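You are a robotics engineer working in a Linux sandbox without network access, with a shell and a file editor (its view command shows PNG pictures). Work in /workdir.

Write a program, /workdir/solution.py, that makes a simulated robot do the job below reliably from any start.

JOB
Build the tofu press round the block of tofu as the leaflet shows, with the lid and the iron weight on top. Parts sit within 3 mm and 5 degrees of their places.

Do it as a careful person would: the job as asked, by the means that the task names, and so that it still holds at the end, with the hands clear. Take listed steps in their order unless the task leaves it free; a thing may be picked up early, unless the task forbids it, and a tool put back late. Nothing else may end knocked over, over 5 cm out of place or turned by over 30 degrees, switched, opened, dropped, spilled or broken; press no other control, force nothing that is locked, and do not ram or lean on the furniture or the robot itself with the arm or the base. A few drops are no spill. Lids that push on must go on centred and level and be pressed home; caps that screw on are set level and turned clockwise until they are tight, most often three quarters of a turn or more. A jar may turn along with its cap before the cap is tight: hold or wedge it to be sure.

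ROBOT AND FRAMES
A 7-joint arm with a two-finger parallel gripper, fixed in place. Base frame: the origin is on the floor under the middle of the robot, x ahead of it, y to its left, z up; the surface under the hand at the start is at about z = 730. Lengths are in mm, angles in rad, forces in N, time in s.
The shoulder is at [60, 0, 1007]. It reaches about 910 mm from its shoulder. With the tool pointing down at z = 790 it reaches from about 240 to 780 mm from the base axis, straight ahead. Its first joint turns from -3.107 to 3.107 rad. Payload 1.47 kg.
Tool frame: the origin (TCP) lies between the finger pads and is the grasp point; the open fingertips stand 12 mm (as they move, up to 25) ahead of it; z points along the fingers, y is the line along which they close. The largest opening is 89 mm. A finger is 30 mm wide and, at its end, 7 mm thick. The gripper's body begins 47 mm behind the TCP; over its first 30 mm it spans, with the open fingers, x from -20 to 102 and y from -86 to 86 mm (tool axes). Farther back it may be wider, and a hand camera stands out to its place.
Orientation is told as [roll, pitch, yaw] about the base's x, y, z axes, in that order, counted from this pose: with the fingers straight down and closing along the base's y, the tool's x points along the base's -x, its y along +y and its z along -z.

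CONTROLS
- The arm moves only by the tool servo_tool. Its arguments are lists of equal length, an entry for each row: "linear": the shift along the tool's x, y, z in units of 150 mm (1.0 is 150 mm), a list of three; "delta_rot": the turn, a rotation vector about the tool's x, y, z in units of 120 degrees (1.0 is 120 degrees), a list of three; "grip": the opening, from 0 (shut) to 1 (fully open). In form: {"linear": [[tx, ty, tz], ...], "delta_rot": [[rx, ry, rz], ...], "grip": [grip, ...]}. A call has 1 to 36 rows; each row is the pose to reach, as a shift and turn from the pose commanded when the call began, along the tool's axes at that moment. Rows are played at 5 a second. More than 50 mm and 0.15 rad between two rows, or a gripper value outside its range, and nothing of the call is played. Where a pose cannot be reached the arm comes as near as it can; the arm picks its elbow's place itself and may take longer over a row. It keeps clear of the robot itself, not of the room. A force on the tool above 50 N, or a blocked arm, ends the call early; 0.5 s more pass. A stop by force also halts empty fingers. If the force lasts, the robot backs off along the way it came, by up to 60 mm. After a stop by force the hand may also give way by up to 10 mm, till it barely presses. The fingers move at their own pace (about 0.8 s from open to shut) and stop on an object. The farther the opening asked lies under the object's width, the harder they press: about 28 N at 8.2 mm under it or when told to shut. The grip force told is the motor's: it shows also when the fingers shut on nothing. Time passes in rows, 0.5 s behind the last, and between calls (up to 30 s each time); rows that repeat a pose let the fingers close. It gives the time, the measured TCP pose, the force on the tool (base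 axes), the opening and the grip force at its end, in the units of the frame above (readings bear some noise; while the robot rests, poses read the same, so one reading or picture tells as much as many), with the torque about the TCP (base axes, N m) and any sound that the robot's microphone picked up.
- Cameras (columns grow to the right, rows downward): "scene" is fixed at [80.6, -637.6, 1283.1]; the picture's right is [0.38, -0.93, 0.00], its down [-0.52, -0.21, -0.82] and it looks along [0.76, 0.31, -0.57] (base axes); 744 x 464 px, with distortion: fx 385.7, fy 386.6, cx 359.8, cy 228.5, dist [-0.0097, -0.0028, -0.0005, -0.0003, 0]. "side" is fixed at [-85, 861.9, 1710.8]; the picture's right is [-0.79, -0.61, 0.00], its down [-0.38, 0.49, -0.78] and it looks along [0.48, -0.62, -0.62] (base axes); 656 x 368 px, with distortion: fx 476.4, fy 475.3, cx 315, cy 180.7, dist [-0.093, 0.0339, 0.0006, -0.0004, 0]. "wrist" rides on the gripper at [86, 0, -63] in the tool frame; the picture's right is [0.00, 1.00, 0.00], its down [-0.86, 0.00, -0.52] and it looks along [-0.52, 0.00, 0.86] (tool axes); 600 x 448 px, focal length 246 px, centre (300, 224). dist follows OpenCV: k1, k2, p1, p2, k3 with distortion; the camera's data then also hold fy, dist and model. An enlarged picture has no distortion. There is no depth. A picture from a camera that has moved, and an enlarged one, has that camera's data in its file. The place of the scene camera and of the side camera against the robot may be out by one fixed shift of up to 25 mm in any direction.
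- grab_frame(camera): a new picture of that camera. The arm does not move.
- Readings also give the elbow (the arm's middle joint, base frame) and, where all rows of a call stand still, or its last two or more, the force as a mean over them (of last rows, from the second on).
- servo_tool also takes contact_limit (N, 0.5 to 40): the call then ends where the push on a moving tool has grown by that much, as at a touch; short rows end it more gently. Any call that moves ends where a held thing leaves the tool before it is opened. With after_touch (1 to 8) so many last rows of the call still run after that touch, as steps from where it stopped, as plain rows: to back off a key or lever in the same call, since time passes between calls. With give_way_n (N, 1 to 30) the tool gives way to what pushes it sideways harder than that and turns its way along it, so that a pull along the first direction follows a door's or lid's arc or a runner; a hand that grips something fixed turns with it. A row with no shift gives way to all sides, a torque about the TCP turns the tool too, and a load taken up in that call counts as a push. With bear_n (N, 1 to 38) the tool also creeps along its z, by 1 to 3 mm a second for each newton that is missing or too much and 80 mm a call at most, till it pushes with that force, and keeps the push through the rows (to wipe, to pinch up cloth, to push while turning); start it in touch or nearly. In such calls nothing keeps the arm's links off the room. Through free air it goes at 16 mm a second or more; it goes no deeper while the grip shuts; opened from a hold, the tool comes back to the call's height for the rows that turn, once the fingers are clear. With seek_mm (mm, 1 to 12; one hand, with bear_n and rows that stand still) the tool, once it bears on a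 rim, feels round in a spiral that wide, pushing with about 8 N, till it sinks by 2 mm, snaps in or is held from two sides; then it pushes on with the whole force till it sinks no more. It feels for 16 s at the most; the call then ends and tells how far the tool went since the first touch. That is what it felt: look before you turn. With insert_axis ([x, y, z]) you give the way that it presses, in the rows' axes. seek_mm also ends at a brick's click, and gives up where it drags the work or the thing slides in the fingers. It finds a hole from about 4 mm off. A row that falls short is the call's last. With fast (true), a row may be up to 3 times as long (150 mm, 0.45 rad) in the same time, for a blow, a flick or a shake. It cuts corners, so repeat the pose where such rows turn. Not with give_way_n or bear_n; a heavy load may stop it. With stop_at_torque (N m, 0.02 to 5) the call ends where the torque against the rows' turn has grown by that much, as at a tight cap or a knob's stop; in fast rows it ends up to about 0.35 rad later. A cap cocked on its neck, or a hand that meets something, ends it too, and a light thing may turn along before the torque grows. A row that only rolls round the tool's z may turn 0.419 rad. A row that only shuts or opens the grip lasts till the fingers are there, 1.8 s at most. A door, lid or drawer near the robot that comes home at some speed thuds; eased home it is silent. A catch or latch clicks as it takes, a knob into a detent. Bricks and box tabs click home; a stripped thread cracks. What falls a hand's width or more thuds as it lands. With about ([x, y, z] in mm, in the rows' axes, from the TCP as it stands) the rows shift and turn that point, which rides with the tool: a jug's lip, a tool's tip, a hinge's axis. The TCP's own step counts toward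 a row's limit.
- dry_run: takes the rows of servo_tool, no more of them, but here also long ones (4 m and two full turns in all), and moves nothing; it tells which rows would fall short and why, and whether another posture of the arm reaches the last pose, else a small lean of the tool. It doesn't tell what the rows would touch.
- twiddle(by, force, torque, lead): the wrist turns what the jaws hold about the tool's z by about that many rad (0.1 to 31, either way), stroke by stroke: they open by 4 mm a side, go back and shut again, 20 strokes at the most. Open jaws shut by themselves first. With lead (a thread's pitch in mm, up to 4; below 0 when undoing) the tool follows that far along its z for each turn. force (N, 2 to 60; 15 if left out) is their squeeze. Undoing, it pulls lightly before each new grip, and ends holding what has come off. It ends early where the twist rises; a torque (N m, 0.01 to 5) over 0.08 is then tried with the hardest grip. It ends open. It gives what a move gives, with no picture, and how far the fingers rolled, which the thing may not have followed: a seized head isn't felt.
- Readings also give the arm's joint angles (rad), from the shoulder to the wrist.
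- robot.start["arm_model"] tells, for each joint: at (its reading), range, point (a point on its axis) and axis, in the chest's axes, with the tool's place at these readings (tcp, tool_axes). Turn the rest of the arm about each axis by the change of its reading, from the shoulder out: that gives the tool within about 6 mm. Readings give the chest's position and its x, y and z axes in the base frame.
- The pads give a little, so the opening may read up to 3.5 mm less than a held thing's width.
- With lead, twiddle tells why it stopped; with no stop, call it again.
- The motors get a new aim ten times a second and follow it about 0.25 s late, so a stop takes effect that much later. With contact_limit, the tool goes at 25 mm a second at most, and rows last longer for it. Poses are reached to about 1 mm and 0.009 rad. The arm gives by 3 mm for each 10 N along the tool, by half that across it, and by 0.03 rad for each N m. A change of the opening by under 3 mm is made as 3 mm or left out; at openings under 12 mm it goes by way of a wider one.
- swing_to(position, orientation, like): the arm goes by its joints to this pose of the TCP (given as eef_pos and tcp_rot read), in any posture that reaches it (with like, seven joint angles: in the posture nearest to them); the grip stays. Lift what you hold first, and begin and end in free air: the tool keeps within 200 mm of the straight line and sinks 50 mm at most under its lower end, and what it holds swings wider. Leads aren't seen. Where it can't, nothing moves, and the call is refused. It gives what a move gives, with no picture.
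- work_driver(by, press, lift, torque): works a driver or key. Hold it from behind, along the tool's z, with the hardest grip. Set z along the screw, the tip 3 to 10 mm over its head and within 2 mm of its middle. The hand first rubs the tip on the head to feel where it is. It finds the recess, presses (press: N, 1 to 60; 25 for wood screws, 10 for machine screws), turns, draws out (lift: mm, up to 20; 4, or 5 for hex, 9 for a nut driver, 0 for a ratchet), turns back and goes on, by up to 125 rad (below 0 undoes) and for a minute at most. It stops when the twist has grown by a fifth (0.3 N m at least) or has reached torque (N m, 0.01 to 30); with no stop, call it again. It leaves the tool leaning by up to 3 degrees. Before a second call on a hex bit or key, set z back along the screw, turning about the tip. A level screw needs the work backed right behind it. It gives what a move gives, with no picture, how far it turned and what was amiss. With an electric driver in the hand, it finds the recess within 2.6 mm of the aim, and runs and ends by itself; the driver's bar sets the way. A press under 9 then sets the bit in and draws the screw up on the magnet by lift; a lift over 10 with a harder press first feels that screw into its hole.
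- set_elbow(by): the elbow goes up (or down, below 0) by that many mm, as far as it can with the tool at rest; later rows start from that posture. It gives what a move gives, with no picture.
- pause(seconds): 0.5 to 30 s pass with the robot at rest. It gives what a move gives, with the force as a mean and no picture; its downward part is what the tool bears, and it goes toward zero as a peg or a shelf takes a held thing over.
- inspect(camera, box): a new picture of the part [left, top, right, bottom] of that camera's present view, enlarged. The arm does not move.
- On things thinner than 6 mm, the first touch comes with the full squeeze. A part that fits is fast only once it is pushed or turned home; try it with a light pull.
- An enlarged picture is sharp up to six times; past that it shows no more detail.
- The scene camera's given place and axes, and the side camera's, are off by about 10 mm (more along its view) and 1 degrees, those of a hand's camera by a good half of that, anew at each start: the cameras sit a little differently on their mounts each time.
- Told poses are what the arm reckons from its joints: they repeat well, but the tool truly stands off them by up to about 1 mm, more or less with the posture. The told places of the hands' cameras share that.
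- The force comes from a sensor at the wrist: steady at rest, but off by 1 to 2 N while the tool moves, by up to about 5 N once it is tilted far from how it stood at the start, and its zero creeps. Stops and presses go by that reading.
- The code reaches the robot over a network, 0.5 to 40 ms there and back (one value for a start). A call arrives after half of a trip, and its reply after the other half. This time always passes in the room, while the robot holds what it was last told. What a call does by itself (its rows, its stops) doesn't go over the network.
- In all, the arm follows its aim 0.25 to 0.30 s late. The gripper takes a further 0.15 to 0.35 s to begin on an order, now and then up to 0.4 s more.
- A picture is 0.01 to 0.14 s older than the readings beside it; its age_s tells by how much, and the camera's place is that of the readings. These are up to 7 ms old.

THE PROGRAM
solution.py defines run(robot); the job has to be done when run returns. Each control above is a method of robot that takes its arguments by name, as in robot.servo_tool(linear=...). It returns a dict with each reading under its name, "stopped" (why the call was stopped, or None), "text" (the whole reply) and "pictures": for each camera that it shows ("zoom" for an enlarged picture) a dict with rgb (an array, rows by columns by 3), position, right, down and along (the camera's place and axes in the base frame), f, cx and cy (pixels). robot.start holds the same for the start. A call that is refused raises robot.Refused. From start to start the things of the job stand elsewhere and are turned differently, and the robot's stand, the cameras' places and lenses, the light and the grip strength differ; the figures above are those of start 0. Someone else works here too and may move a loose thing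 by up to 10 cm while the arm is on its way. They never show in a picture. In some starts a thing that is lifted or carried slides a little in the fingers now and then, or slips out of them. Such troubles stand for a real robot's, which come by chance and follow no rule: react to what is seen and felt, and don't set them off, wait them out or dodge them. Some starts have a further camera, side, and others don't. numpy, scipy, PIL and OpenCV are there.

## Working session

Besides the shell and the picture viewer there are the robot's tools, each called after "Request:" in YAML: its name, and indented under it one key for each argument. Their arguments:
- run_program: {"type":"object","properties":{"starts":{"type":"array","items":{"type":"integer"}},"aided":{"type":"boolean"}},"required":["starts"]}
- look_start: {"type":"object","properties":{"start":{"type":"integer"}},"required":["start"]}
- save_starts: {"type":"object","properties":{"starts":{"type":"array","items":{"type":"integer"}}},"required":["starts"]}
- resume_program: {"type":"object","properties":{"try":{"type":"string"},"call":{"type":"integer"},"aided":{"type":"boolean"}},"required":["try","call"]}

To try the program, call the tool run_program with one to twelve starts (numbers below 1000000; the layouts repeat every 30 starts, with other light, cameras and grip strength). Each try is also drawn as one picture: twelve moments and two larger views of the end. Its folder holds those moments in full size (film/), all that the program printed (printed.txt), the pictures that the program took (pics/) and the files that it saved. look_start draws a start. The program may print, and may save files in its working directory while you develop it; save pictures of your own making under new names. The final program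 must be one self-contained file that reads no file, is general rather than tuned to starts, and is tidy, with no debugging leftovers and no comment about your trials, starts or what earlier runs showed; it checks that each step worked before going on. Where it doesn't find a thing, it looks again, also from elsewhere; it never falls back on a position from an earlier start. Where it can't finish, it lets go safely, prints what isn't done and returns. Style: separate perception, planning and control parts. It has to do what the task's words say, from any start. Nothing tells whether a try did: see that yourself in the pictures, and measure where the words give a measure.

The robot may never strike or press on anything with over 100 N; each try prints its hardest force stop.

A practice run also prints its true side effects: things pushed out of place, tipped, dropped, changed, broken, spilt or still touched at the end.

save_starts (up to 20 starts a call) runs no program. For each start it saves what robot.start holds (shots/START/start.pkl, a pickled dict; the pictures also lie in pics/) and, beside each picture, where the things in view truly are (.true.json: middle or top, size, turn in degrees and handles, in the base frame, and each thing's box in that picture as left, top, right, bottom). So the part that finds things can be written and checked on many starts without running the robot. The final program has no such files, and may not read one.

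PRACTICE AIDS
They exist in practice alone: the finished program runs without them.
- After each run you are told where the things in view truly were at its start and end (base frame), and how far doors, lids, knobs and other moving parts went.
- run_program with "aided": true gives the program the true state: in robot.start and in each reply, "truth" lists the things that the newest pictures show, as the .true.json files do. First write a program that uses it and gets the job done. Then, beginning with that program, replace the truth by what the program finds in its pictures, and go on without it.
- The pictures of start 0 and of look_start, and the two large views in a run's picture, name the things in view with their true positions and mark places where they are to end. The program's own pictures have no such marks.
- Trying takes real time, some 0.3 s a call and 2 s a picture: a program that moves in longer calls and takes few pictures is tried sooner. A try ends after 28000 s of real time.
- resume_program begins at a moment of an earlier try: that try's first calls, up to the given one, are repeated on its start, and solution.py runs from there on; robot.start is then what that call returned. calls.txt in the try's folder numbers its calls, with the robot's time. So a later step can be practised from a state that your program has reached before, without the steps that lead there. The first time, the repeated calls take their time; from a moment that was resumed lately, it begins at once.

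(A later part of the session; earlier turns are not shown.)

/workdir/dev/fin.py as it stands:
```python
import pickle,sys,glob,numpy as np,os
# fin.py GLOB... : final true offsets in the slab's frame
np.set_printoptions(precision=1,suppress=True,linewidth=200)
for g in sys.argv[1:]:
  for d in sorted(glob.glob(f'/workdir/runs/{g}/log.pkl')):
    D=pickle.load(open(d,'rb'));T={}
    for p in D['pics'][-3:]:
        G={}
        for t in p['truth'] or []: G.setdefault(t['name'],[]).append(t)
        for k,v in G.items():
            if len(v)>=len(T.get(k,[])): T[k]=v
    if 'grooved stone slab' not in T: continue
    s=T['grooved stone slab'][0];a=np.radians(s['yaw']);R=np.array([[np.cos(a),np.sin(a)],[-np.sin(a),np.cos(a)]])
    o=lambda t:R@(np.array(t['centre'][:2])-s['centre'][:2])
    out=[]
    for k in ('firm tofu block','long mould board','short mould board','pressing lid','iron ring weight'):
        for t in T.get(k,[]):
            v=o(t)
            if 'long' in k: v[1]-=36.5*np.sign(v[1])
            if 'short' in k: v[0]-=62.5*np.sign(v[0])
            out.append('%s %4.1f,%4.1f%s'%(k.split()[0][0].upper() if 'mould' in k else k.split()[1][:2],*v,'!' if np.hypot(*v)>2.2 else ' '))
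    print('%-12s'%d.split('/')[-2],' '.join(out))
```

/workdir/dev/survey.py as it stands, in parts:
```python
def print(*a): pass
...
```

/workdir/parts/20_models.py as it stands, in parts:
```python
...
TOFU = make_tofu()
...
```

```bash
cd /workdir; grep -n "TOFU\|^> take \|^> rub" runs/065_start134/log.txt | cut -c1-140; grep -h "^real" runs/065_*/log.txt | tr '\n' ' '; python3 - <<'P'
import glob,re,numpy as np
E=[]
for f in glob.glob('/workdir/runs/06[05]_*/log.txt')+glob.glob('/workdir/runs/05[4-6]_*/log.txt'):
    for l in open(f):
        m=re.match(r'\s+TOFU \[([^\]]*)\] \[([^\]]*)\]',l)
        if m:
            a=np.array(m[1].split(),float)[:2];b=np.array(m[2].split(),float);E.append(a-b)
E=np.array(E);print(len(E),E.mean(0),E.std(0),np.percentile(np.hypot(*E.T),[50,90,99,100]))
P
```

```text
81:> take tofu insert w56.0 grasp (0.00 0.00 -16.42 | 0.00 0.00 0.00)(0.00 0.00 0.00 | 0.00 0.00 0.00) spare 201 [553.82 -170.83 784.97] yaw
123:  TOFU [1.29 0.65 0.  ] [2. 1.]
124:> take long board insert w9.0 grasp (20.00 -0.00 9.32 | 0.00 0.00 180.00)(0.00 0.00 0.00 | 0.00 0.00 0.00) spare 28 [664.01 353.79 814.0
168:  TOFU [1.32 0.71 0.  ] [2. 1.]
169:> take long board insert w9.0 grasp (20.00 -0.00 9.32 | 0.00 0.00 180.00)(0.00 -9.54 -0.03 | 7.00 0.00 0.00) spare 17 [714.93 364.33 814
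213:  TOFU [1.35 0.52 0.  ] [2. 1.]
214:> take short board insert w9.0 grasp (0.00 0.00 9.32 | 0.00 0.00 0.00)(0.00 0.00 0.00 | 0.00 0.00 0.00) spare 119 [562.17 332.71 806.09]
264:  TOFU [1.17 0.46 0.  ] [2. 1.]
265:> take short board insert w9.0 grasp (0.00 0.00 9.32 | 0.00 0.00 0.00)(0.00 0.00 0.00 | 0.00 0.00 0.00) spare 71 [613.09 343.25 806.09] 
313:  TOFU [1.22 0.48 0.  ] [2. 1.]
314:> take lid insert w18.0 grasp (0.00 0.00 45.00 | 0.00 0.00 0.00)(0.00 0.00 0.00 | 0.00 0.00 0.00) spare 34 [750.09 -36.20 739.76] yaw 14
356:> take ring weight insert w56.0 grasp (0.00 0.00 -1.42 | 0.00 0.00 165.00)(0.00 0.00 0.00 | 0.00 0.00 0.00) spare 55 [702.94 -186.64 756
real 550.1202039718628 real 562.2152144908905 real 568.3901410102844 real 528.9139761924744 real 540.7460346221924 real 716.0594239234924 real 597.0078988075256 real 569.2466027736664 real 500.51501655578613 real 655.7318153381348 real 528.6865165233612 real 629.3642101287842 290 [ 0.0207931  -0.04886207] [0.43263474 0.32474141] [0.42720019 0.83991378 0.9999371  1.60078106]
```

Request:
run_program:
  starts: [156,157,158,159,160,161,162,163,164,165,166,167]
  aided: true

```text
start 156: the program ran to its end; ended at 484 s after 301 calls; force stops 0; side effects: none; picture: runs/066_start156/film.png
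truly, at the start (base frame, mm): grooved stone slab middle [513.0, -2.0, 743.0], turned 2.0 degrees; firm tofu block middle [498.0, -279.0, 760.0], turned -70.0 degrees; long mould board middle [690.0, 224.0, 777.0], turned -91.0 degrees; short mould board middle [586.0, 227.0, 773.0], turned -91.0 degrees; long mould board middle [742.0, 223.0, 777.0], turned -91.0 degrees; short mould board middle [638.0, 226.0, 773.0], turned -91.0 degrees; pressing lid middle [732.0, -29.0, 765.0], turned 87.0 degrees; iron ring weight middle [742.0, -256.0, 745.0], turned -83.0 degrees; blue tofu plate middle [596.0, -278.0, 734.0], turned -117.0 degrees; board holder middle [664.0, 225.0, 740.0], turned -91.0 degrees
truly, at the end (base frame, mm): grooved stone slab middle [513.0, -2.0, 743.0], turned 2.0 degrees; firm tofu block middle [513.0, -2.0, 780.0], turned 2.0 degrees; long mould board middle [512.0, 35.0, 787.0], turned -178.0 degrees; short mould board middle [576.0, 0.0, 791.0], turned 92.0 degrees; long mould board middle [514.0, -39.0, 787.0], turned 1.0 degrees; short mould board middle [451.0, -4.0, 791.0], turned -89.0 degrees; pressing lid middle [513.0, -2.0, 839.0], turned 3.0 degrees; iron ring weight middle [513.0, -1.0, 831.0], turned -148.0 degrees; board holder middle [669.0, 225.0, 740.0], turned -92.0 degrees; blue tofu plate middle [596.0, -278.0, 734.0], turned -117.0 degrees; leaflet middle [921.0, -48.0, 863.0], turned -83.0 degrees
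Done: the press is built, with the lid and the weight on top.

start 157: the program ran to its end; ended at 551 s after 330 calls; force stops 0; side effects: none; picture: runs/066_start157/film.png
truly, at the start (base frame, mm): grooved stone slab middle [549.0, 39.0, 743.0], turned -76.0 degrees; firm tofu block middle [709.0, 92.0, 754.0], turned 87.0 degrees; long mould board middle [511.0, 326.0, 777.0], turned -69.0 degrees; short mould board middle [414.0, 288.0, 773.0], turned -69.0 degrees; long mould board middle [560.0, 345.0, 777.0], turned -69.0 degrees; short mould board middle [463.0, 307.0, 773.0], turned -69.0 degrees; pressing lid middle [718.0, -100.0, 765.0], turned 130.0 degrees; iron ring weight middle [814.0, -256.0, 745.0], turned 171.0 degrees; blue tofu plate middle [555.0, -190.0, 734.0], turned -90.0 degrees
truly, at the end (base frame, mm): grooved stone slab middle [549.0, 39.0, 743.0], turned -76.0 degrees; firm tofu block middle [550.0, 39.0, 780.0], turned -76.0 degrees; long mould board middle [584.0, 48.0, 787.0], turned 104.0 degrees; short mould board middle [564.0, -22.0, 791.0], turned -166.0 degrees; long mould board middle [514.0, 30.0, 787.0], turned 104.0 degrees; short mould board middle [534.0, 99.0, 791.0], turned -166.0 degrees; pressing lid middle [549.0, 39.0, 839.0], turned 103.0 degrees; iron ring weight middle [548.0, 39.0, 831.0], turned -169.0 degrees; blue tofu plate middle [555.0, -190.0, 734.0], turned -90.0 degrees; board holder middle [486.0, 316.0, 740.0], turned -69.0 degrees; leaflet middle [927.0, 57.0, 863.0], turned -95.0 degrees
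Trying again: the tofu is not where it was.
Done: the press is built, with the lid and the weight on top.

start 158: the program ran to its end; ended at 1388 s after 963 calls; force stops 0; side effects: none; picture: runs/066_start158/film.png
truly, at the start (base frame, mm): grooved stone slab middle [671.0, 121.0, 743.0], turned -168.0 degrees; firm tofu block middle [549.0, -258.0, 758.0], turned -11.0 degrees; long mould board middle [573.0, 320.0, 777.0], turned -89.0 degrees; short mould board middle [469.0, 318.0, 773.0], turned -89.0 degrees; long mould board middle [625.0, 320.0, 777.0], turned -89.0 degrees; short mould board middle [521.0, 319.0, 773.0], turned -89.0 degrees; pressing lid middle [475.0, 142.0, 765.0], turned 34.0 degrees; iron ring weight middle [687.0, -292.0, 745.0], turned 56.0 degrees; board holder middle [547.0, 319.0, 740.0], turned -89.0 degrees; blue tofu plate middle [555.0, -140.0, 734.0], turned -90.0 degrees
truly, at the end (base frame, mm): grooved stone slab middle [671.0, 121.0, 743.0], turned -168.0 degrees; firm tofu block middle [670.0, 120.0, 780.0], turned 12.0 degrees; long mould board middle [663.0, 156.0, 787.0], turned -168.0 degrees; short mould board middle [732.0, 134.0, 791.0], turned -78.0 degrees; long mould board middle [678.0, 85.0, 787.0], turned -168.0 degrees; short mould board middle [609.0, 108.0, 791.0], turned -78.0 degrees; pressing lid middle [671.0, 119.0, 839.0], turned 12.0 degrees; iron ring weight middle [671.0, 118.0, 831.0], turned 176.0 degrees; leaflet middle [934.0, 24.0, 863.0], turned -92.0 degrees; board holder middle [547.0, 319.0, 740.0], turned -89.0 degrees; blue tofu plate middle [555.0, -140.0, 734.0], turned -90.0 degrees
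Trying again: the lid does not sit in its place.
Trying again: the ring weight does not sit in its place.
Trying again: the ring weight does not sit in its place.
Trying again: the ring weight does not sit in its place.
Trying again: the ring weight does not sit in its place.
Trying again: the ring weight does not sit in its place.
Done: the press is built, with the lid and the weight on top.

start 159: the program ran to its end; ended at 454 s after 291 calls; force stops 0; side effects: none; picture: runs/066_start159/film.png
truly, at the start (base frame, mm): grooved stone slab middle [551.0, 76.0, 743.0], turned -88.0 degrees; firm tofu block middle [434.0, -103.0, 759.0], turned -39.0 degrees; long mould board middle [542.0, 305.0, 777.0], turned -84.0 degrees; short mould board middle [439.0, 294.0, 773.0], turned -84.0 degrees; long mould board middle [594.0, 310.0, 777.0], turned -84.0 degrees; short mould board middle [491.0, 300.0, 773.0], turned -84.0 degrees; pressing lid middle [725.0, -76.0, 765.0], turned -146.0 degrees; iron ring weight middle [684.0, -316.0, 745.0], turned 134.0 degrees; blue tofu plate middle [506.0, -192.0, 734.0], turned -105.0 degrees; board holder middle [517.0, 302.0, 740.0], turned -84.0 degrees
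truly, at the end (base frame, mm): grooved stone slab middle [551.0, 76.0, 743.0], turned -88.0 degrees; firm tofu block middle [552.0, 77.0, 780.0], turned 92.0 degrees; long mould board middle [587.0, 78.0, 787.0], turned -88.0 degrees; short mould board middle [554.0, 14.0, 791.0], turned -178.0 degrees; long mould board middle [514.0, 75.0, 787.0], turned -88.0 degrees; short mould board middle [548.0, 139.0, 791.0], turned -178.0 degrees; pressing lid middle [551.0, 76.0, 839.0], turned -86.0 degrees; iron ring weight middle [550.0, 76.0, 831.0], turned 166.0 degrees; board holder middle [517.0, 302.0, 740.0], turned -84.0 degrees; blue tofu plate middle [506.0, -192.0, 734.0], turned -105.0 degrees; leaflet middle [974.0, 129.0, 863.0], turned -97.0 degrees
Done: the press is built, with the lid and the weight on top.

start 160: the program ran to its end; ended at 927 s after 680 calls; force stops 0; side effects: none; picture: runs/066_start160/film.png
truly, at the start (base frame, mm): grooved stone slab middle [540.0, 57.0, 743.0], turned 101.0 degrees; firm tofu block middle [736.0, 165.0, 754.0], turned 9.0 degrees; long mould board middle [548.0, 326.0, 777.0], turned -111.0 degrees; short mould board middle [451.0, 364.0, 773.0], turned -111.0 degrees; long mould board middle [597.0, 307.0, 777.0], turned -111.0 degrees; short mould board middle [500.0, 345.0, 773.0], turned -111.0 degrees; pressing lid middle [732.0, -81.0, 765.0], turned 138.0 degrees; iron ring weight middle [349.0, -49.0, 745.0], turned 89.0 degrees; board holder middle [524.0, 336.0, 740.0], turned -111.0 degrees
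truly, at the end (base frame, mm): grooved stone slab middle [540.0, 57.0, 743.0], turned 101.0 degrees; firm tofu block middle [540.0, 57.0, 780.0], turned -79.0 degrees; long mould board middle [575.0, 64.0, 787.0], turned 101.0 degrees; short mould board middle [551.0, -5.0, 791.0], turned -169.0 degrees; long mould board middle [504.0, 49.0, 787.0], turned 101.0 degrees; short mould board middle [528.0, 118.0, 791.0], turned -169.0 degrees; pressing lid middle [540.0, 57.0, 839.0], turned 100.0 degrees; iron ring weight middle [540.0, 57.0, 831.0], turned 111.0 degrees; blue tofu plate middle [555.0, -190.0, 734.0], turned -90.0 degrees; board holder middle [524.0, 336.0, 740.0], turned -111.0 degrees; leaflet middle [953.0, 61.0, 863.0], turned -91.0 degrees
Trying again: the long board slipped out of the fingers.
Done: the press is built, with the lid and the weight on top.

start 161: the program ran to its end; ended at 571 s after 346 calls; force stops 0; side effects: none; picture: runs/066_start161/film.png
truly, at the start (base frame, mm): grooved stone slab middle [626.0, 92.0, 743.0], turned 118.0 degrees; firm tofu block middle [511.0, -214.0, 763.0], turned 94.0 degrees; long mould board middle [636.0, 381.0, 777.0], turned -57.0 degrees; short mould board middle [549.0, 324.0, 773.0], turned -57.0 degrees; long mould board middle [679.0, 409.0, 777.0], turned -57.0 degrees; short mould board middle [592.0, 352.0, 773.0], turned -57.0 degrees; pressing lid middle [715.0, -134.0, 765.0], turned -109.0 degrees; iron ring weight middle [511.0, -378.0, 745.0], turned 34.0 degrees; blue tofu plate middle [519.0, -168.0, 734.0], turned -96.0 degrees
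truly, at the end (base frame, mm): grooved stone slab middle [626.0, 92.0, 743.0], turned 118.0 degrees; firm tofu block middle [626.0, 92.0, 780.0], turned 118.0 degrees; long mould board middle [658.0, 109.0, 787.0], turned 118.0 degrees; short mould board middle [655.0, 37.0, 791.0], turned -152.0 degrees; long mould board middle [594.0, 75.0, 787.0], turned 118.0 degrees; short mould board middle [596.0, 147.0, 791.0], turned -152.0 degrees; pressing lid middle [626.0, 92.0, 839.0], turned -62.0 degrees; iron ring weight middle [625.0, 92.0, 831.0], turned 105.0 degrees; leaflet middle [919.0, 207.0, 863.0], turned -83.0 degrees; blue tofu plate middle [519.0, -168.0, 734.0], turned -96.0 degrees; board holder middle [612.0, 365.0, 740.0], turned -57.0 degrees
Trying again: the long board slipped out of the fingers.
Trying again: the long board slipped out of the fingers.
Done: the press is built, with the lid and the weight on top.

start 162: the program ran to its end; ended at 531 s after 332 calls; force stops 0; side effects: none; picture: runs/066_start162/film.png
truly, at the start (base frame, mm): grooved stone slab middle [670.0, 34.0, 743.0], turned -6.0 degrees; firm tofu block middle [525.0, -252.0, 759.0], turned 89.0 degrees; long mould board middle [689.0, 245.0, 777.0], turned -79.0 degrees; short mould board middle [587.0, 225.0, 773.0], turned -79.0 degrees; long mould board middle [741.0, 254.0, 777.0], turned -79.0 degrees; short mould board middle [638.0, 235.0, 773.0], turned -79.0 degrees; pressing lid middle [740.0, -202.0, 765.0], turned 10.0 degrees; iron ring weight middle [353.0, -25.0, 745.0], turned 148.0 degrees; blue tofu plate middle [603.0, -239.0, 734.0], turned -92.0 degrees
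truly, at the end (base frame, mm): grooved stone slab middle [670.0, 34.0, 743.0], turned -6.0 degrees; firm tofu block middle [670.0, 33.0, 780.0], turned 174.0 degrees; long mould board middle [674.0, 70.0, 787.0], turned 174.0 degrees; short mould board middle [732.0, 28.0, 791.0], turned -96.0 degrees; long mould board middle [666.0, -2.0, 787.0], turned -6.0 degrees; short mould board middle [608.0, 41.0, 791.0], turned -96.0 degrees; pressing lid middle [670.0, 34.0, 839.0], turned -6.0 degrees; iron ring weight middle [671.0, 34.0, 831.0], turned -126.0 degrees; leaflet middle [943.0, 58.0, 863.0], turned -91.0 degrees; board holder middle [662.0, 239.0, 740.0], turned -79.0 degrees; blue tofu plate middle [603.0, -239.0, 734.0], turned -92.0 degrees
Trying again: the ring weight is not where it was.
Done: the press is built, with the lid and the weight on top.

start 163: the program ran to its end; ended at 527 s after 337 calls; force stops 0; side effects: none; picture: runs/066_start163/film.png
truly, at the start (base frame, mm): grooved stone slab middle [574.0, 1.0, 743.0], turned 104.0 degrees; firm tofu block middle [493.0, -263.0, 760.0], turned 154.0 degrees; long mould board middle [621.0, 275.0, 777.0], turned -114.0 degrees; short mould board middle [526.0, 318.0, 773.0], turned -114.0 degrees; long mould board middle [668.0, 254.0, 777.0], turned -114.0 degrees; short mould board middle [573.0, 297.0, 773.0], turned -114.0 degrees; pressing lid middle [747.0, -110.0, 765.0], turned 62.0 degrees; iron ring weight middle [745.0, -303.0, 745.0], turned -85.0 degrees; board holder middle [597.0, 286.0, 740.0], turned -114.0 degrees
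truly, at the end (base frame, mm): grooved stone slab middle [574.0, 1.0, 743.0], turned 104.0 degrees; firm tofu block middle [575.0, 1.0, 780.0], turned 103.0 degrees; long mould board middle [609.0, 10.0, 787.0], turned 104.0 degrees; short mould board middle [588.0, -59.0, 791.0], turned -166.0 degrees; long mould board middle [538.0, -7.0, 787.0], turned 103.0 degrees; short mould board middle [560.0, 62.0, 791.0], turned -166.0 degrees; pressing lid middle [574.0, 1.0, 839.0], turned 104.0 degrees; iron ring weight middle [574.0, 1.0, 831.0], turned -65.0 degrees; blue tofu plate middle [585.0, -270.0, 734.0], turned -77.0 degrees; board holder middle [597.0, 286.0, 740.0], turned -114.0 degrees; leaflet middle [942.0, 41.0, 863.0], turned -93.0 degrees
Trying again: the short board slipped out of the fingers.
Trying again: the lid is not where it was.
Done: the press is built, with the lid and the weight on top.

start 164: the program ran to its end; ended at 488 s after 305 calls; force stops 0; side effects: none; picture: runs/066_start164/film.png
truly, at the start (base frame, mm): grooved stone slab middle [494.0, 100.0, 743.0], turned 30.0 degrees; firm tofu block middle [554.0, -172.0, 763.0], turned -39.0 degrees; long mould board middle [665.0, 353.0, 777.0], turned -79.0 degrees; short mould board middle [563.0, 333.0, 773.0], turned -79.0 degrees; long mould board middle [716.0, 364.0, 777.0], turned -79.0 degrees; short mould board middle [614.0, 343.0, 773.0], turned -79.0 degrees; pressing lid middle [750.0, -37.0, 765.0], turned -32.0 degrees; iron ring weight middle [703.0, -188.0, 745.0], turned 48.0 degrees; board holder middle [639.0, 348.0, 740.0], turned -79.0 degrees
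truly, at the end (base frame, mm): grooved stone slab middle [494.0, 100.0, 743.0], turned 30.0 degrees; firm tofu block middle [495.0, 100.0, 780.0], turned 30.0 degrees; long mould board middle [512.0, 69.0, 787.0], turned 29.0 degrees; short mould board middle [549.0, 132.0, 791.0], turned 119.0 degrees; long mould board middle [477.0, 133.0, 787.0], turned 29.0 degrees; short mould board middle [440.0, 70.0, 791.0], turned 119.0 degrees; pressing lid middle [495.0, 101.0, 839.0], turned 29.0 degrees; iron ring weight middle [495.0, 100.0, 831.0], turned 9.0 degrees; blue tofu plate middle [568.0, -122.0, 734.0], turned -91.0 degrees; board holder middle [641.0, 348.0, 740.0], turned -79.0 degrees
Done: the press is built, with the lid and the weight on top.

start 165: the program ran to its end; ended at 460 s after 290 calls; force stops 0; side effects: none; picture: runs/066_start165/film.png
truly, at the start (base frame, mm): grooved stone slab middle [660.0, -35.0, 743.0], turned -149.0 degrees; firm tofu block middle [403.0, -244.0, 763.0], turned -157.0 degrees; long mould board middle [597.0, 202.0, 777.0], turned -91.0 degrees; short mould board middle [493.0, 204.0, 773.0], turned -91.0 degrees; long mould board middle [649.0, 201.0, 777.0], turned -91.0 degrees; short mould board middle [545.0, 203.0, 773.0], turned -91.0 degrees; pressing lid middle [749.0, -271.0, 765.0], turned 36.0 degrees; iron ring weight middle [578.0, -400.0, 745.0], turned -149.0 degrees; board holder middle [571.0, 203.0, 740.0], turned -91.0 degrees
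truly, at the end (base frame, mm): grooved stone slab middle [660.0, -35.0, 743.0], turned -149.0 degrees; firm tofu block middle [661.0, -36.0, 780.0], turned -149.0 degrees; long mould board middle [678.0, -67.0, 787.0], turned -149.0 degrees; short mould board middle [713.0, -4.0, 791.0], turned 121.0 degrees; long mould board middle [641.0, -4.0, 787.0], turned -149.0 degrees; short mould board middle [605.0, -67.0, 791.0], turned 121.0 degrees; pressing lid middle [660.0, -35.0, 839.0], turned 30.0 degrees; iron ring weight middle [659.0, -35.0, 831.0], turned -164.0 degrees; leaflet middle [916.0, 39.0, 863.0], turned -95.0 degrees; board holder middle [571.0, 202.0, 740.0], turned -92.0 degrees; blue tofu plate middle [459.0, -210.0, 734.0], turned -93.0 degrees
Done: the press is built, with the lid and the weight on top.

start 166: the program ran to its end; ended at 474 s after 291 calls; force stops 0; side effects: none; picture: runs/066_start166/film.png
truly, at the start (base frame, mm): grooved stone slab middle [532.0, 133.0, 743.0], turned 14.0 degrees; firm tofu block middle [535.0, -324.0, 754.0], turned 0.0 degrees; long mould board middle [571.0, 433.0, 777.0], turned -71.0 degrees; short mould board middle [473.0, 400.0, 773.0], turned -71.0 degrees; long mould board middle [621.0, 450.0, 777.0], turned -71.0 degrees; short mould board middle [522.0, 417.0, 773.0], turned -71.0 degrees; pressing lid middle [732.0, -130.0, 765.0], turned 165.0 degrees; iron ring weight middle [696.0, -16.0, 745.0], turned -170.0 degrees; board holder middle [547.0, 425.0, 740.0], turned -71.0 degrees
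truly, at the end (base frame, mm): grooved stone slab middle [532.0, 133.0, 743.0], turned 14.0 degrees; firm tofu block middle [533.0, 133.0, 780.0], turned 14.0 degrees; long mould board middle [541.0, 98.0, 787.0], turned -166.0 degrees; short mould board middle [593.0, 148.0, 791.0], turned 104.0 degrees; long mould board middle [523.0, 168.0, 787.0], turned 14.0 degrees; short mould board middle [472.0, 117.0, 791.0], turned -76.0 degrees; pressing lid middle [532.0, 133.0, 839.0], turned -165.0 degrees; iron ring weight middle [532.0, 133.0, 831.0], turned -59.0 degrees; blue tofu plate middle [555.0, -90.0, 734.0], turned -90.0 degrees; board holder middle [548.0, 425.0, 740.0], turned -72.0 degrees; leaflet middle [940.0, 195.0, 863.0], turned -91.0 degrees
Done: the press is built, with the lid and the weight on top.

start 167: the program ran to its end; ended at 778 s after 495 calls; force stops 0; side effects: none; picture: runs/066_start167/film.png
truly, at the start (base frame, mm): grooved stone slab middle [505.0, 27.0, 743.0], turned 10.0 degrees; firm tofu block middle [336.0, -229.0, 759.0], turned -161.0 degrees; long mould board middle [698.0, 251.0, 777.0], turned -114.0 degrees; short mould board middle [604.0, 294.0, 773.0], turned -114.0 degrees; long mould board middle [746.0, 230.0, 777.0], turned -114.0 degrees; short mould board middle [651.0, 273.0, 773.0], turned -114.0 degrees; pressing lid middle [735.0, -188.0, 765.0], turned 176.0 degrees; iron ring weight middle [813.0, -351.0, 745.0], turned -90.0 degrees; blue tofu plate middle [425.0, -187.0, 734.0], turned -84.0 degrees
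truly, at the end (base frame, mm): grooved stone slab middle [505.0, 27.0, 743.0], turned 10.0 degrees; firm tofu block middle [505.0, 27.0, 780.0], turned -170.0 degrees; long mould board middle [510.0, -10.0, 787.0], turned -171.0 degrees; short mould board middle [566.0, 37.0, 791.0], turned 99.0 degrees; long mould board middle [498.0, 63.0, 787.0], turned 9.0 degrees; short mould board middle [442.0, 16.0, 791.0], turned 99.0 degrees; pressing lid middle [504.0, 27.0, 839.0], turned -171.0 degrees; iron ring weight middle [504.0, 27.0, 831.0], turned 149.0 degrees; blue tofu plate middle [425.0, -187.0, 734.0], turned -84.0 degrees; board holder middle [670.0, 264.0, 740.0], turned -114.0 degrees
Trying again: the lid slipped out of the fingers.
Trying again: the ring weight is not where it was.
Trying again: the ring weight slipped out of the fingers.
Trying again: the ring weight slipped out of the fingers.
Done: the press is built, with the lid and the weight on top.
```

```bash
cd /workdir; export PYTHONPATH=$PYTHONPATH:/workdir:/workdir/dev; python3 dev/fin.py '066_*'; n=$(grep -n "^> take lid" runs/066_start158/log.txt | head -1 | cut -d: -f1); tail -n +$n runs/066_start158/log.txt | grep -E "^> take |HOME (seat|adopt|insp)|^!|TOFU|track_slab|fit_seated (lid|ring)" | grep -v "board" | cut -c1-190 | head -90
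```

```text
066_start156 to  0.0, 0.0  L  0.3, 0.5  L -0.3,-0.5  S  0.5,-0.2  S  0.5, 0.2  li  0.0, 0.0  ri  0.0, 1.0 
066_start157 to  0.2, 1.0  L -0.3,-0.4  L  0.3, 0.4  S  0.3,-0.2  S  0.7,-0.0  li  0.0, 0.0  ri -0.2,-1.0 
066_start158 to  1.2, 0.8  L  0.5, 0.6  L  0.6, 0.2  S  0.1,-0.0  S  0.8,-0.2  li  0.4, 2.0  ri  0.6, 2.9!
066_start159 to -1.0, 1.0  L -0.7,-0.5  L -0.3,-0.5  S -0.4, 0.8  S -0.6,-0.8  li  0.0, 0.0  ri -0.0,-1.0 
066_start160 to  0.0, 0.0  L  0.2, 0.8  L -1.0, 0.4  S -0.5, 1.0  S -0.3, 0.1  li  0.0, 0.0  ri  0.0, 0.0 
066_start161 to  0.0, 0.0  L -0.0, 0.3  L  0.0,-0.3  S  0.3, 0.2  S  0.1, 0.7  li  0.0, 0.0  ri  0.5, 0.9 
066_start162 to  0.1,-1.0  L  0.2,-0.3  L -0.2, 0.3  S -0.2, 0.5  S  0.1, 0.5  li  0.0, 0.0  ri  1.0, 0.1 
066_start163 to -0.2,-1.0  L  0.3, 0.4  L  0.9, 0.4  S  0.9, 0.9  S  0.1,-1.2  li  0.0, 0.0  ri  0.0, 0.0 
066_start164 to  0.9,-0.5  L  0.1, 0.7  L  1.8, 0.6  S  1.1, 0.2  S  0.7, 1.0  li  1.4, 0.4  ri  0.9,-0.5 
066_start165 to -0.3, 1.4  L  1.1, 0.2  L  0.3, 0.1  S  1.1, 0.7  S  1.1,-0.9  li  0.0, 0.0  ri  0.9,-0.5 
066_start166 to  1.0,-0.2  L  0.3, 0.4  L -0.3,-0.4  S  0.3,-0.2  S  0.4,-1.0  li  0.0, 0.0  ri  0.0, 0.0 
066_start167 to  0.0, 0.0  L -1.5,-0.8  L -0.6, 0.2  S -0.7,-0.7  S -1.5, 0.1  li -1.0, 0.2  ri -1.0, 0.2 
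> take lid insert w18.0 grasp (0.00 0.00 45.00 | 0.00 0.00 105.00)(0.00 0.00 0.00 | 0.00 0.00 0.00) spare 181 [474.70 142.15 741.24] yaw 34.22 tilt 0.06
  HOME seat lid False (0.50 -2.17 20.81 | -0.19 -0.26 0.04)
  HOME seat lid False (1.40 -4.13 21.57 | 0.16 -0.22 -0.13)
  HOME seat lid True (-0.22 -1.89 0.44 | 0.04 -0.01 0.19)
  fit406 track_slab slab sc 0.89 n 37 [671.85 121.00 755.94] yaw 12.10 tilt 0.01 d (-1.57 0.39 0.21 | -0.00 -0.01 0.11) true [671.0, 121.0, 743.0] -168.0 top 756.0
  fit407 fit_seated lid sc 0.86 n 65 [674.02 119.68 813.84] yaw 12.26 tilt 0.24 d (1.47 0.23 -1.04 | -0.37 -0.21 0.32) true [674.0, 120.0, 839.0] 12.0 top 874.0
  HOME adopt lid False (1.86 -1.77 -2.10 | -0.19 -0.14 0.17)
  fit409 track_slab slab sc 0.74 n 96 [671.26 120.96 755.61] yaw 12.11 tilt 0.01 d (-0.48 0.11 -0.10 | 0.00 -0.01 0.08) 
  fit410 fit_seated lid sc 0.75 n 255 [674.50 119.56 815.60] yaw 12.13 tilt 0.50 d (0.45 -0.22 1.76 | -0.11 -0.25 -0.14) 
  HOME adopt lid False (2.92 -2.07 -0.02 | -0.30 -0.38 0.02)
! Trouble in check the lid does not sit in its place
  HOME adopt lid False (3.02 -1.83 -0.54 | 0.04 -0.18 -0.10)
> take lid insert w18.0 grasp (0.00 0.00 45.00 | 0.00 0.00 90.00)(0.00 0.00 0.00 | 0.00 0.00 0.00) spare 90 [674.47 119.98 815.04] yaw 11.97 tilt 0.08
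  HOME seat lid True (0.16 0.08 -0.53 | -0.33 -0.03 0.13)
  fit433 track_slab slab sc 0.90 n 37 [671.60 121.11 755.87] yaw 12.10 tilt 0.01 d (0.58 -0.18 0.30 | -0.01 -0.01 -0.11) true [671.0, 121.0, 743.0] -168.0 top 756.0
  fit434 fit_seated lid sc 0.86 n 65 [670.53 119.96 813.72] yaw 12.15 tilt 0.33 d (-0.29 -1.24 -1.08 | 0.29 -0.25 0.04) true [671.0, 120.0, 839.0] 12.0 top 874.0
  HOME adopt lid True (-1.25 -0.92 -2.15 | -0.10 -0.31 0.05)
> take ring weight insert w56.0 grasp (0.00 0.00 -1.42 | 0.00 0.00 180.00)(0.00 0.00 0.00 | 0.00 0.00 0.00) spare 34 [686.30 -291.85 756.69] yaw -20.90 tilt 0.01
  HOME seat ring weight True (0.07 0.64 -0.19 | -0.08 -0.26 -0.11)
  fit450 track_slab slab sc 0.90 n 36 [671.59 121.04 755.74] yaw 12.09 tilt 0.01 d (0.02 0.02 0.04 | -0.00 -0.01 -0.04) true [671.0, 121.0, 743.0] -168.0 top 756.0
  fit451 fit_seated ring weight sc 0.93 n 63 [672.83 119.41 843.46] yaw -78.39 tilt 0.30 d (1.73 0.63 -1.57 | 0.09 0.08 -0.00) true [673.0, 119.0, 831.0] -1.0 top 846.0
  HOME adopt ring weight False (0.90 -1.93 -2.29 | -0.27 0.17 89.51)
  fit453 track_slab slab sc 0.79 n 96 [671.19 120.94 755.52] yaw 12.06 tilt 0.00 d (-0.37 0.00 -0.06 | 0.00 -0.00 0.06) 
  fit454 fit_seated ring weight sc 0.75 n 236 [672.84 119.36 843.67] yaw -78.59 tilt 0.58 d (0.05 0.00 0.21 | 0.40 0.63 -0.20) 
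  HOME adopt ring weight False (1.42 -1.79 -1.85 | -0.10 -0.63 89.35)
! Trouble in check the ring weight does not sit in its place
  HOME adopt ring weight False (1.50 -1.98 -2.18 | 0.07 -0.00 -86.16)
> take ring weight insert w56.0 grasp (0.00 0.00 -1.42 | 0.00 0.00 180.00)(0.00 0.00 0.00 | 0.00 0.00 0.00) spare 94 [673.08 119.34 843.72] yaw -74.11 tilt 0.01
  HOME seat ring weight True (1.09 0.30 -0.55 | 0.10 0.15 0.06)
  fit507 track_slab slab sc 0.88 n 36 [671.65 121.24 755.87] yaw 12.08 tilt 0.02 d (0.56 -0.41 -0.76 | -0.00 -0.02 0.02) true [671.0, 121.0, 743.0] -168.0 top 756.0
  fit508 fit_seated ring weight sc 0.89 n 63 [669.51 123.91 843.57] yaw 102.13 tilt 0.24 d (2.12 1.16 -1.02 | -0.01 -0.18 0.00) true [670.0, 123.0, 831.0] 177.0 top 846.0
  HOME adopt ring weight False (-1.56 3.02 -2.29 | -0.27 0.06 -89.95)
  fit510 track_slab slab sc 0.77 n 96 [671.11 120.87 755.38] yaw 12.06 tilt 0.01 d (-0.52 0.06 0.11 | 0.01 -0.00 0.03) 
  fit511 fit_seated ring weight sc 0.75 n 232 [669.50 123.84 843.69] yaw 102.05 tilt 0.56 d (-0.06 0.02 0.12 | -0.39 0.38 -0.08) 
  HOME adopt ring weight False (-0.90 3.13 -1.69 | -0.58 0.26 89.99)
! Trouble in check the ring weight does not sit in its place
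  HOME adopt ring weight False (-0.69 3.04 -1.75 | 0.01 -0.13 86.96)
> take ring weight insert w56.0 grasp (0.00 0.00 -1.42 | 0.00 0.00 180.00)(0.00 0.00 0.00 | 0.00 0.00 0.00) spare 96 [669.80 123.67 843.65] yaw 99.04 tilt 0.00
  HOME seat ring weight True (0.31 -0.21 0.07 | 0.17 -0.13 0.23)
  fit551 track_slab slab sc 0.91 n 36 [671.57 121.48 755.94] yaw 12.09 tilt 0.01 d (0.67 0.85 -0.52 | -0.00 -0.01 0.00) true [671.0, 121.0, 743.0] -168.0 top 756.0
  fit552 fit_seated ring weight sc 0.95 n 63 [671.13 118.87 843.60] yaw -77.58 tilt 0.44 d (0.31 0.54 -1.18 | 0.07 0.08 -0.00) true [671.0, 118.0, 831.0] 2.0 top 846.0
  HOME adopt ring weight False (-0.90 -2.37 -2.34 | 0.47 0.11 -89.67)
  fit554 track_slab slab sc 0.79 n 96 [671.17 121.01 755.58] yaw 12.09 tilt 0.01 d (-0.40 -0.02 0.70 | 0.01 0.01 -0.07) 
  fit555 fit_seated ring weight sc 0.76 n 237 [671.11 118.81 843.68] yaw -77.42 tilt 0.38 d (0.06 -0.03 0.08 | 0.14 -0.43 0.16) 
  HOME adopt ring weight False (-0.43 -2.15 -1.90 | 0.25 -0.35 -89.52)
! Trouble in check the ring weight does not sit in its place
  HOME adopt ring weight False (-0.28 -2.49 -2.29 | 0.11 -0.05 -85.21)
> take ring weight insert w56.0 grasp (0.00 0.00 -1.42 | 0.00 0.00 180.00)(0.00 0.00 0.00 | 0.00 0.00 0.00) spare 96 [671.60 118.51 843.74] yaw -73.18 tilt 0.01
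  HOME seat ring weight True (0.19 -0.48 -0.02 | 0.23 -0.18 0.01)
  fit585 track_slab slab sc 0.90 n 37 [671.77 121.04 755.81] yaw 12.11 tilt 0.01 d (1.35 0.11 0.17 | -0.00 -0.01 0.01) true [671.0, 121.0, 743.0] -168.0 top 756.0
  fit586 fit_seated ring weight sc 0.96 n 63 [670.85 117.69 843.46] yaw -78.13 tilt 0.36 d (3.20 0.81 -1.20 | 0.03 0.07 -0.00) true [671.0, 118.0, 831.0] -2.0 top 846.0
  HOME adopt ring weight False (-1.49 -3.10 -2.35 | -0.31 -0.22 89.77)
  fit588 track_slab slab sc 0.76 n 96 [671.23 121.03 755.67] yaw 12.04 tilt 0.00 d (-0.47 -0.08 0.20 | 0.00 -0.00 -0.05) 
  fit589 fit_seated ring weight sc 0.77 n 237 [670.88 117.64 843.85] yaw -77.90 tilt 0.85 d (0.06 0.02 0.39 | 0.18 0.73 0.22) 
  HOME adopt ring weight False (-0.90 -3.07 -1.82 | 0.94 0.11 -89.94)
! Trouble in check the ring weight does not sit in its place
  HOME adopt ring weight False (-0.77 -3.27 -2.41 | -0.00 0.04 -87.81)
> take ring weight insert w56.0 grasp (0.00 0.00 -1.42 | 0.00 0.00 180.00)(0.00 0.00 0.00 | 0.00 0.00 0.00) spare 96 [670.97 117.79 843.55] yaw -75.78 tilt 0.01
  HOME seat ring weight True (0.59 -0.08 -0.36 | 0.06 0.08 -0.18)
  fit629 track_slab slab sc 0.91 n 37 [671.76 121.23 755.66] yaw 12.05 tilt 0.01 d (0.87 -0.47 -0.03 | -0.01 -0.01 0.04) true [671.0, 121.0, 743.0] -168.0 top 756.0
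  fit630 fit_seated ring weight sc 0.90 n 63 [669.69 124.04 843.62] yaw 101.85 tilt 0.45 d (0.61 0.97 -0.52 | -0.01 -0.26 0.00) true [670.0, 124.0, 831.0] 178.0 top 846.0
  HOME adopt ring weight False (-1.44 3.06 -2.04 | -0.27 0.41 89.81)
  fit632 track_slab slab sc 0.79 n 96 [671.19 120.88 755.67] yaw 12.05 tilt 0.01 d (-0.44 -0.17 0.12 | 0.01 0.00 0.02) 
  fit633 fit_seated ring weight sc 0.77 n 233 [669.69 123.98 843.97] yaw 101.92 tilt 0.53 d (-0.07 0.01 0.35 | -0.44 -0.06 0.07) 
  HOME adopt ring weight False (-0.73 3.25 -1.70 | -0.60 0.02 89.87)
! Trouble in check the ring weight does not sit in its place
  HOME adopt ring weight False (-0.62 3.11 -1.93 | -0.03 -0.03 -86.42)
> take ring weight insert w56.0 grasp (0.00 0.00 -1.42 | 0.00 0.00 0.00)(0.00 0.00 0.00 | 0.00 0.00 0.00) spare 96 [669.79 124.06 843.71] yaw 105.62 tilt 0.01
  HOME seat ring weight True (-0.74 -0.04 -0.45 | -0.02 0.03 -0.12)
  fit674 track_slab slab sc 0.90 n 37 [671.93 121.32 755.74] yaw 12.14 tilt 0.01 d (0.57 0.11 -0.05 | -0.01 -0.01 0.10) true [671.0, 121.0, 743.0] -168.0 top 756.0
  fit675 fit_seated ring weight sc 0.95 n 63 [671.26 118.78 843.48] yaw 101.77 tilt 0.30 d (-1.15 -0.31 -0.96 | -0.06 0.08 -0.00) true [671.0, 118.0, 831.0] 176.0 top 846.0
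  HOME adopt ring weight False (-1.14 -2.29 -2.25 | 0.10 -0.32 89.63)
  fit677 track_slab slab sc 0.78 n 96 [671.28 120.83 755.41] yaw 12.08 tilt 0.01 d (-0.41 0.01 0.11 | 0.00 0.00 -0.04) 
  fit678 fit_seated ring weight sc 0.78 n 235 [671.24 118.74 843.58] yaw 102.73 tilt 0.43 d (-0.03 0.02 0.10 | -0.14 0.58 0.97) 
  HOME adopt ring weight True (-0.40 -2.11 -1.83 | -0.02 -0.48 -89.35)
  fit680 track_slab slab sc 0.82 n 96 [671.20 120.99 755.65] yaw 12.07 tilt 0.01 d (0.06 -0.05 0.26 | 0.01 0.00 -0.03) 
  fit685 fit_seated ring weight sc 0.74 n 173 [671.15 118.51 843.66] yaw -167.42 tilt 0.39 d (0.58 2.33 -1.73 | -0.27 0.21 0.48) 
  HOME inspect_press ring weight True (-0.53 -2.32 -1.99 | 0.35 -0.16 0.51)
```

```bash
cd /workdir; n=$(grep -n "fit551" runs/066_start158/log.txt | head -1 | cut -d: -f1); sed -n "$((n-36)),$((n+2))p" runs/066_start158/log.txt | cut -c1-250 | sed 's/stopped in row \([0-9]*\): the force.*err/TOUCH\1 err/'
```

```text
  fit533 track_press press sc 0.70 n 422 [670.71 120.73 755.22] yaw 11.86 tilt 0.29 d (-0.01 0.02 -0.02 | 0.01 0.00 -0.01) true [672.0, 122.0, 839.0] 12.0 top 874.0
  fit534 track_held ring weight sc 0.87 n 57 [670.81 115.77 899.53] yaw 101.94 tilt 0.38 d (-0.02 0.83 0.02 | -0.04 0.03 0.04) true [672.0, 116.0, 900.0] 2.0 top 915.0
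   #661 servo rows 3  t952.1 pos [670.8 118.2 938. ] F [ 0.1  0.6 -4.5] w 55.1 gf 27.1   err (1.34 0.22 -0.08 | -0.06 -0.14 -0.08)
  fit535 track_press press sc 0.69 n 517 [670.88 120.73 755.62] yaw 11.94 tilt 0.33 d (0.16 -0.04 0.40 | -0.02 -0.05 0.08) true [672.0, 122.0, 839.0] 12.0 top 874.0
   #664 servo rows 7 {'contact_limit': 3.0} t955.4 pos [670.9 119.  913.2] F [ 0.4  0.5 -4.3] w 55.1 gf 27.8   err (0.96 0.09 0.11 | 0.01 -0.17 -0.12)
  fit536 track_held ring weight sc 0.87 n 57 [670.91 116.71 900.16] yaw 101.92 tilt 0.36 d (-0.02 0.82 0.02 | -0.05 0.05 0.02) true [672.0, 117.0, 900.0] 2.0 top 916.0
  fit537 track_press press sc 0.70 n 429 [670.77 120.74 755.18] yaw 11.91 tilt 0.27 d (-0.10 0.04 -0.44 | 0.03 0.08 -0.03) true [672.0, 122.0, 839.0] 12.0 top 874.0
   #668 servo rows 3 {'contact_limit': 3.0} t958.0 pos [671.  119.  912.7] F [ 0.2  0.3 -4.2] w 55.1 gf 27.9   err (0.98 0.03 0.15 | 0.04 -0.09 -0.16)
  fit538 track_held ring weight sc 0.85 n 57 [670.91 116.75 899.62] yaw 101.96 tilt 0.39 d (0.03 0.81 -0.02 | -0.04 -0.04 0.07) true [672.0, 117.0, 900.0] 2.0 top 915.0
  fit539 track_press press sc 0.71 n 426 [670.72 120.70 755.24] yaw 11.92 tilt 0.25 d (-0.06 -0.04 0.06 | -0.05 -0.00 0.02) true [672.0, 122.0, 839.0] 12.0 top 874.0
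   #672 servo rows 3 {'contact_limit': 3.0} t960.6 pos [671.  119.  912.8] F [ 0.4  0.8 -4. ] w 55.1 gf 28.3   err (1.18 0.16 0.11 | 0.04 -0.19 -0.20)
  fit540 track_held ring weight sc 0.86 n 57 [670.90 116.72 899.64] yaw 101.97 tilt 0.37 d (-0.01 0.84 -0.00 | -0.04 0.02 0.07) true [672.0, 117.0, 900.0] 2.0 top 915.0
  fit541 track_press press sc 0.71 n 426 [670.73 120.74 755.24] yaw 11.90 tilt 0.28 d (0.02 0.04 0.00 | 0.04 -0.02 -0.03) true [672.0, 122.0, 839.0] 12.0 top 874.0
   #676 servo rows 3 {'contact_limit': 3.0} t963.2 pos [671.  119.  912.8] F [ 0.3  0.7 -4.1] w 55.1 gf 27.4   err (1.58 0.19 0.09 | 0.03 -0.13 -0.30)
  fit542 track_held ring weight sc 0.88 n 57 [670.91 116.81 899.96] yaw 101.47 tilt 0.41 d (0.01 0.82 -0.01 | -0.05 -0.06 0.09) true [672.0, 117.0, 900.0] 2.0 top 915.0
  fit543 track_press press sc 0.70 n 427 [670.65 120.87 755.17] yaw 11.85 tilt 0.31 d (-0.05 0.14 -0.07 | 0.07 -0.00 -0.05) true [672.0, 122.0, 839.0] 12.0 top 874.0
   #680 servo rows 13 {'contact_limit': 3.0} t966.4 pos [670.8 119.4 898.8] F [ 0.1  0.6 -5. ] w 55.1 gf 28.2 stopped in row 6: the force on the tool changed by as much as was asked; the commanded pose now lies on the row's line, as far along as the 
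  fit544 track_held ring weight sc 0.86 n 57 [670.84 117.54 886.15] yaw 101.47 tilt 1.05 d (-0.14 0.82 0.01 | -0.07 -0.69 0.07) true [671.0, 118.0, 887.0] 2.0 top 902.0
   #683 servo rows 4  t969.2 pos [670.2 121.4 939.2] F [ 0.2  0.9 -4.5] w 55.1 gf 27.8   err (0.16 0.46 -1.40 | 0.52 0.09 0.02)
  fit545 track_press press sc 0.62 n 519 [671.01 119.47 755.54] yaw 12.09 tilt 0.35 d (0.06 -1.44 0.37 | 0.01 -0.04 0.24) true [671.0, 118.0, 839.0] 12.0 top 874.0
   #686 servo rows 8 {'contact_limit': 3.0} t972.8 pos [670.5 119.5 913.5] F [-0.1  0.4 -3.8] w 55.1 gf 27.4   err (1.02 0.60 -0.34 | 0.31 0.05 -0.26)
  fit546 track_held ring weight sc 0.87 n 57 [670.62 117.31 900.85] yaw 102.03 tilt 0.63 d (0.01 0.81 -0.02 | -0.09 -0.04 0.03) true [671.0, 117.0, 901.0] 2.0 top 916.0
  fit547 track_press press sc 0.66 n 417 [670.73 120.05 755.16] yaw 12.27 tilt 0.38 d (-0.16 0.63 -0.38 | 0.20 0.20 0.17) true [671.0, 118.0, 839.0] 12.0 top 874.0
   #690 servo rows 13 {'contact_limit': 3.0} t977.4 pos [670.6 119.7 859.4] F [ 0.2  0.2 -4.3] w 55.1 gf 28.0   err (1.15 0.63 -0.66 | 0.23 -0.14 -0.06)
  fit548 track_held ring weight sc 0.81 n 47 [671.25 117.77 846.13] yaw 102.04 tilt 0.33 d (-0.09 0.84 0.04 | -0.05 0.22 0.07) true [672.0, 118.0, 846.0] 2.0 top 862.0
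  fit549 track_press press sc 0.68 n 336 [670.57 120.02 754.71] yaw 12.19 tilt 0.42 d (-0.17 -0.00 -0.45 | 0.05 0.11 -0.08) true [671.0, 118.0, 839.0] 12.0 top 874.0
> seat ring weight
   #694 servo rows 20 {'contact_limit': 2.0} t983.4 pos [670.8 120.6 844.3] F [ 0.4  0.6 -4. ] w 55.1 gf 27.5   err (0.39 0.05 -0.56 | 0.05 -0.11 -0.06)
  HOME seat ring weight True (0.31 -0.21 0.07 | 0.17 -0.13 0.23)
   #695 servo rows 2  t984.3 pos [670.9 120.5 844.8] F [ 0.4  0.8 -4. ] w 55.1 gf 27.2   err (0.12 -0.08 0.00 | 0.11 0.00 0.00)
   #696 servo rows 2  t985.7 pos [671.6 120.2 845.6] F [-0.2  0.6  0.4] w 68.0 gf 0.1   err (0.56 -0.70 -0.79 | 0.11 0.00 0.00)
   #697 servo rows 8 {'contact_limit': 8.0} t987.8 pos [670.9 120.2 875.8] F [0.2 0.5 0.2] w 68.0 gf 0.1   err (0.71 -0.08 -0.99 | 0.11 0.00 0.00)
   #698 servo rows 4  t989.2 pos [671.  121.  920.4] F [0.  0.6 0. ] w 68.0 gf 0.1   err (-0.23 -0.32 -0.35 | 0.09 0.06 -0.00)
> check ring weight
   #699 servo rows 5  t990.8 pos [655.6 187.1 943.5] F [-0.1  0.3  0.2] w 68.0 gf 0.0   err (-0.20 0.20 -0.09 | 0.27 0.05 -0.14)
  fit550 track_press press sc 0.63 n 638 [671.09 120.51 756.46] yaw 12.08 tilt 0.42 d (0.62 0.38 1.75 | -0.15 -0.34 -0.10) true [671.0, 118.0, 839.0] 12.0 top 874.0
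  fit551 track_slab slab sc 0.91 n 36 [671.57 121.48 755.94] yaw 12.09 tilt 0.01 d (0.67 0.85 -0.52 | -0.00 -0.01 0.00) true [671.0, 121.0, 743.0] -168.0 top 756.0
  fit552 fit_seated ring weight sc 0.95 n 63 [671.13 118.87 843.60] yaw -77.58 tilt 0.44 d (0.31 0.54 -1.18 | 0.07 0.08 -0.00) true [671.0, 118.0, 831.0] 2.0 top 846.0
  HOME adopt ring weight False (-0.90 -2.37 -2.34 | 0.47 0.11 -89.67)
```

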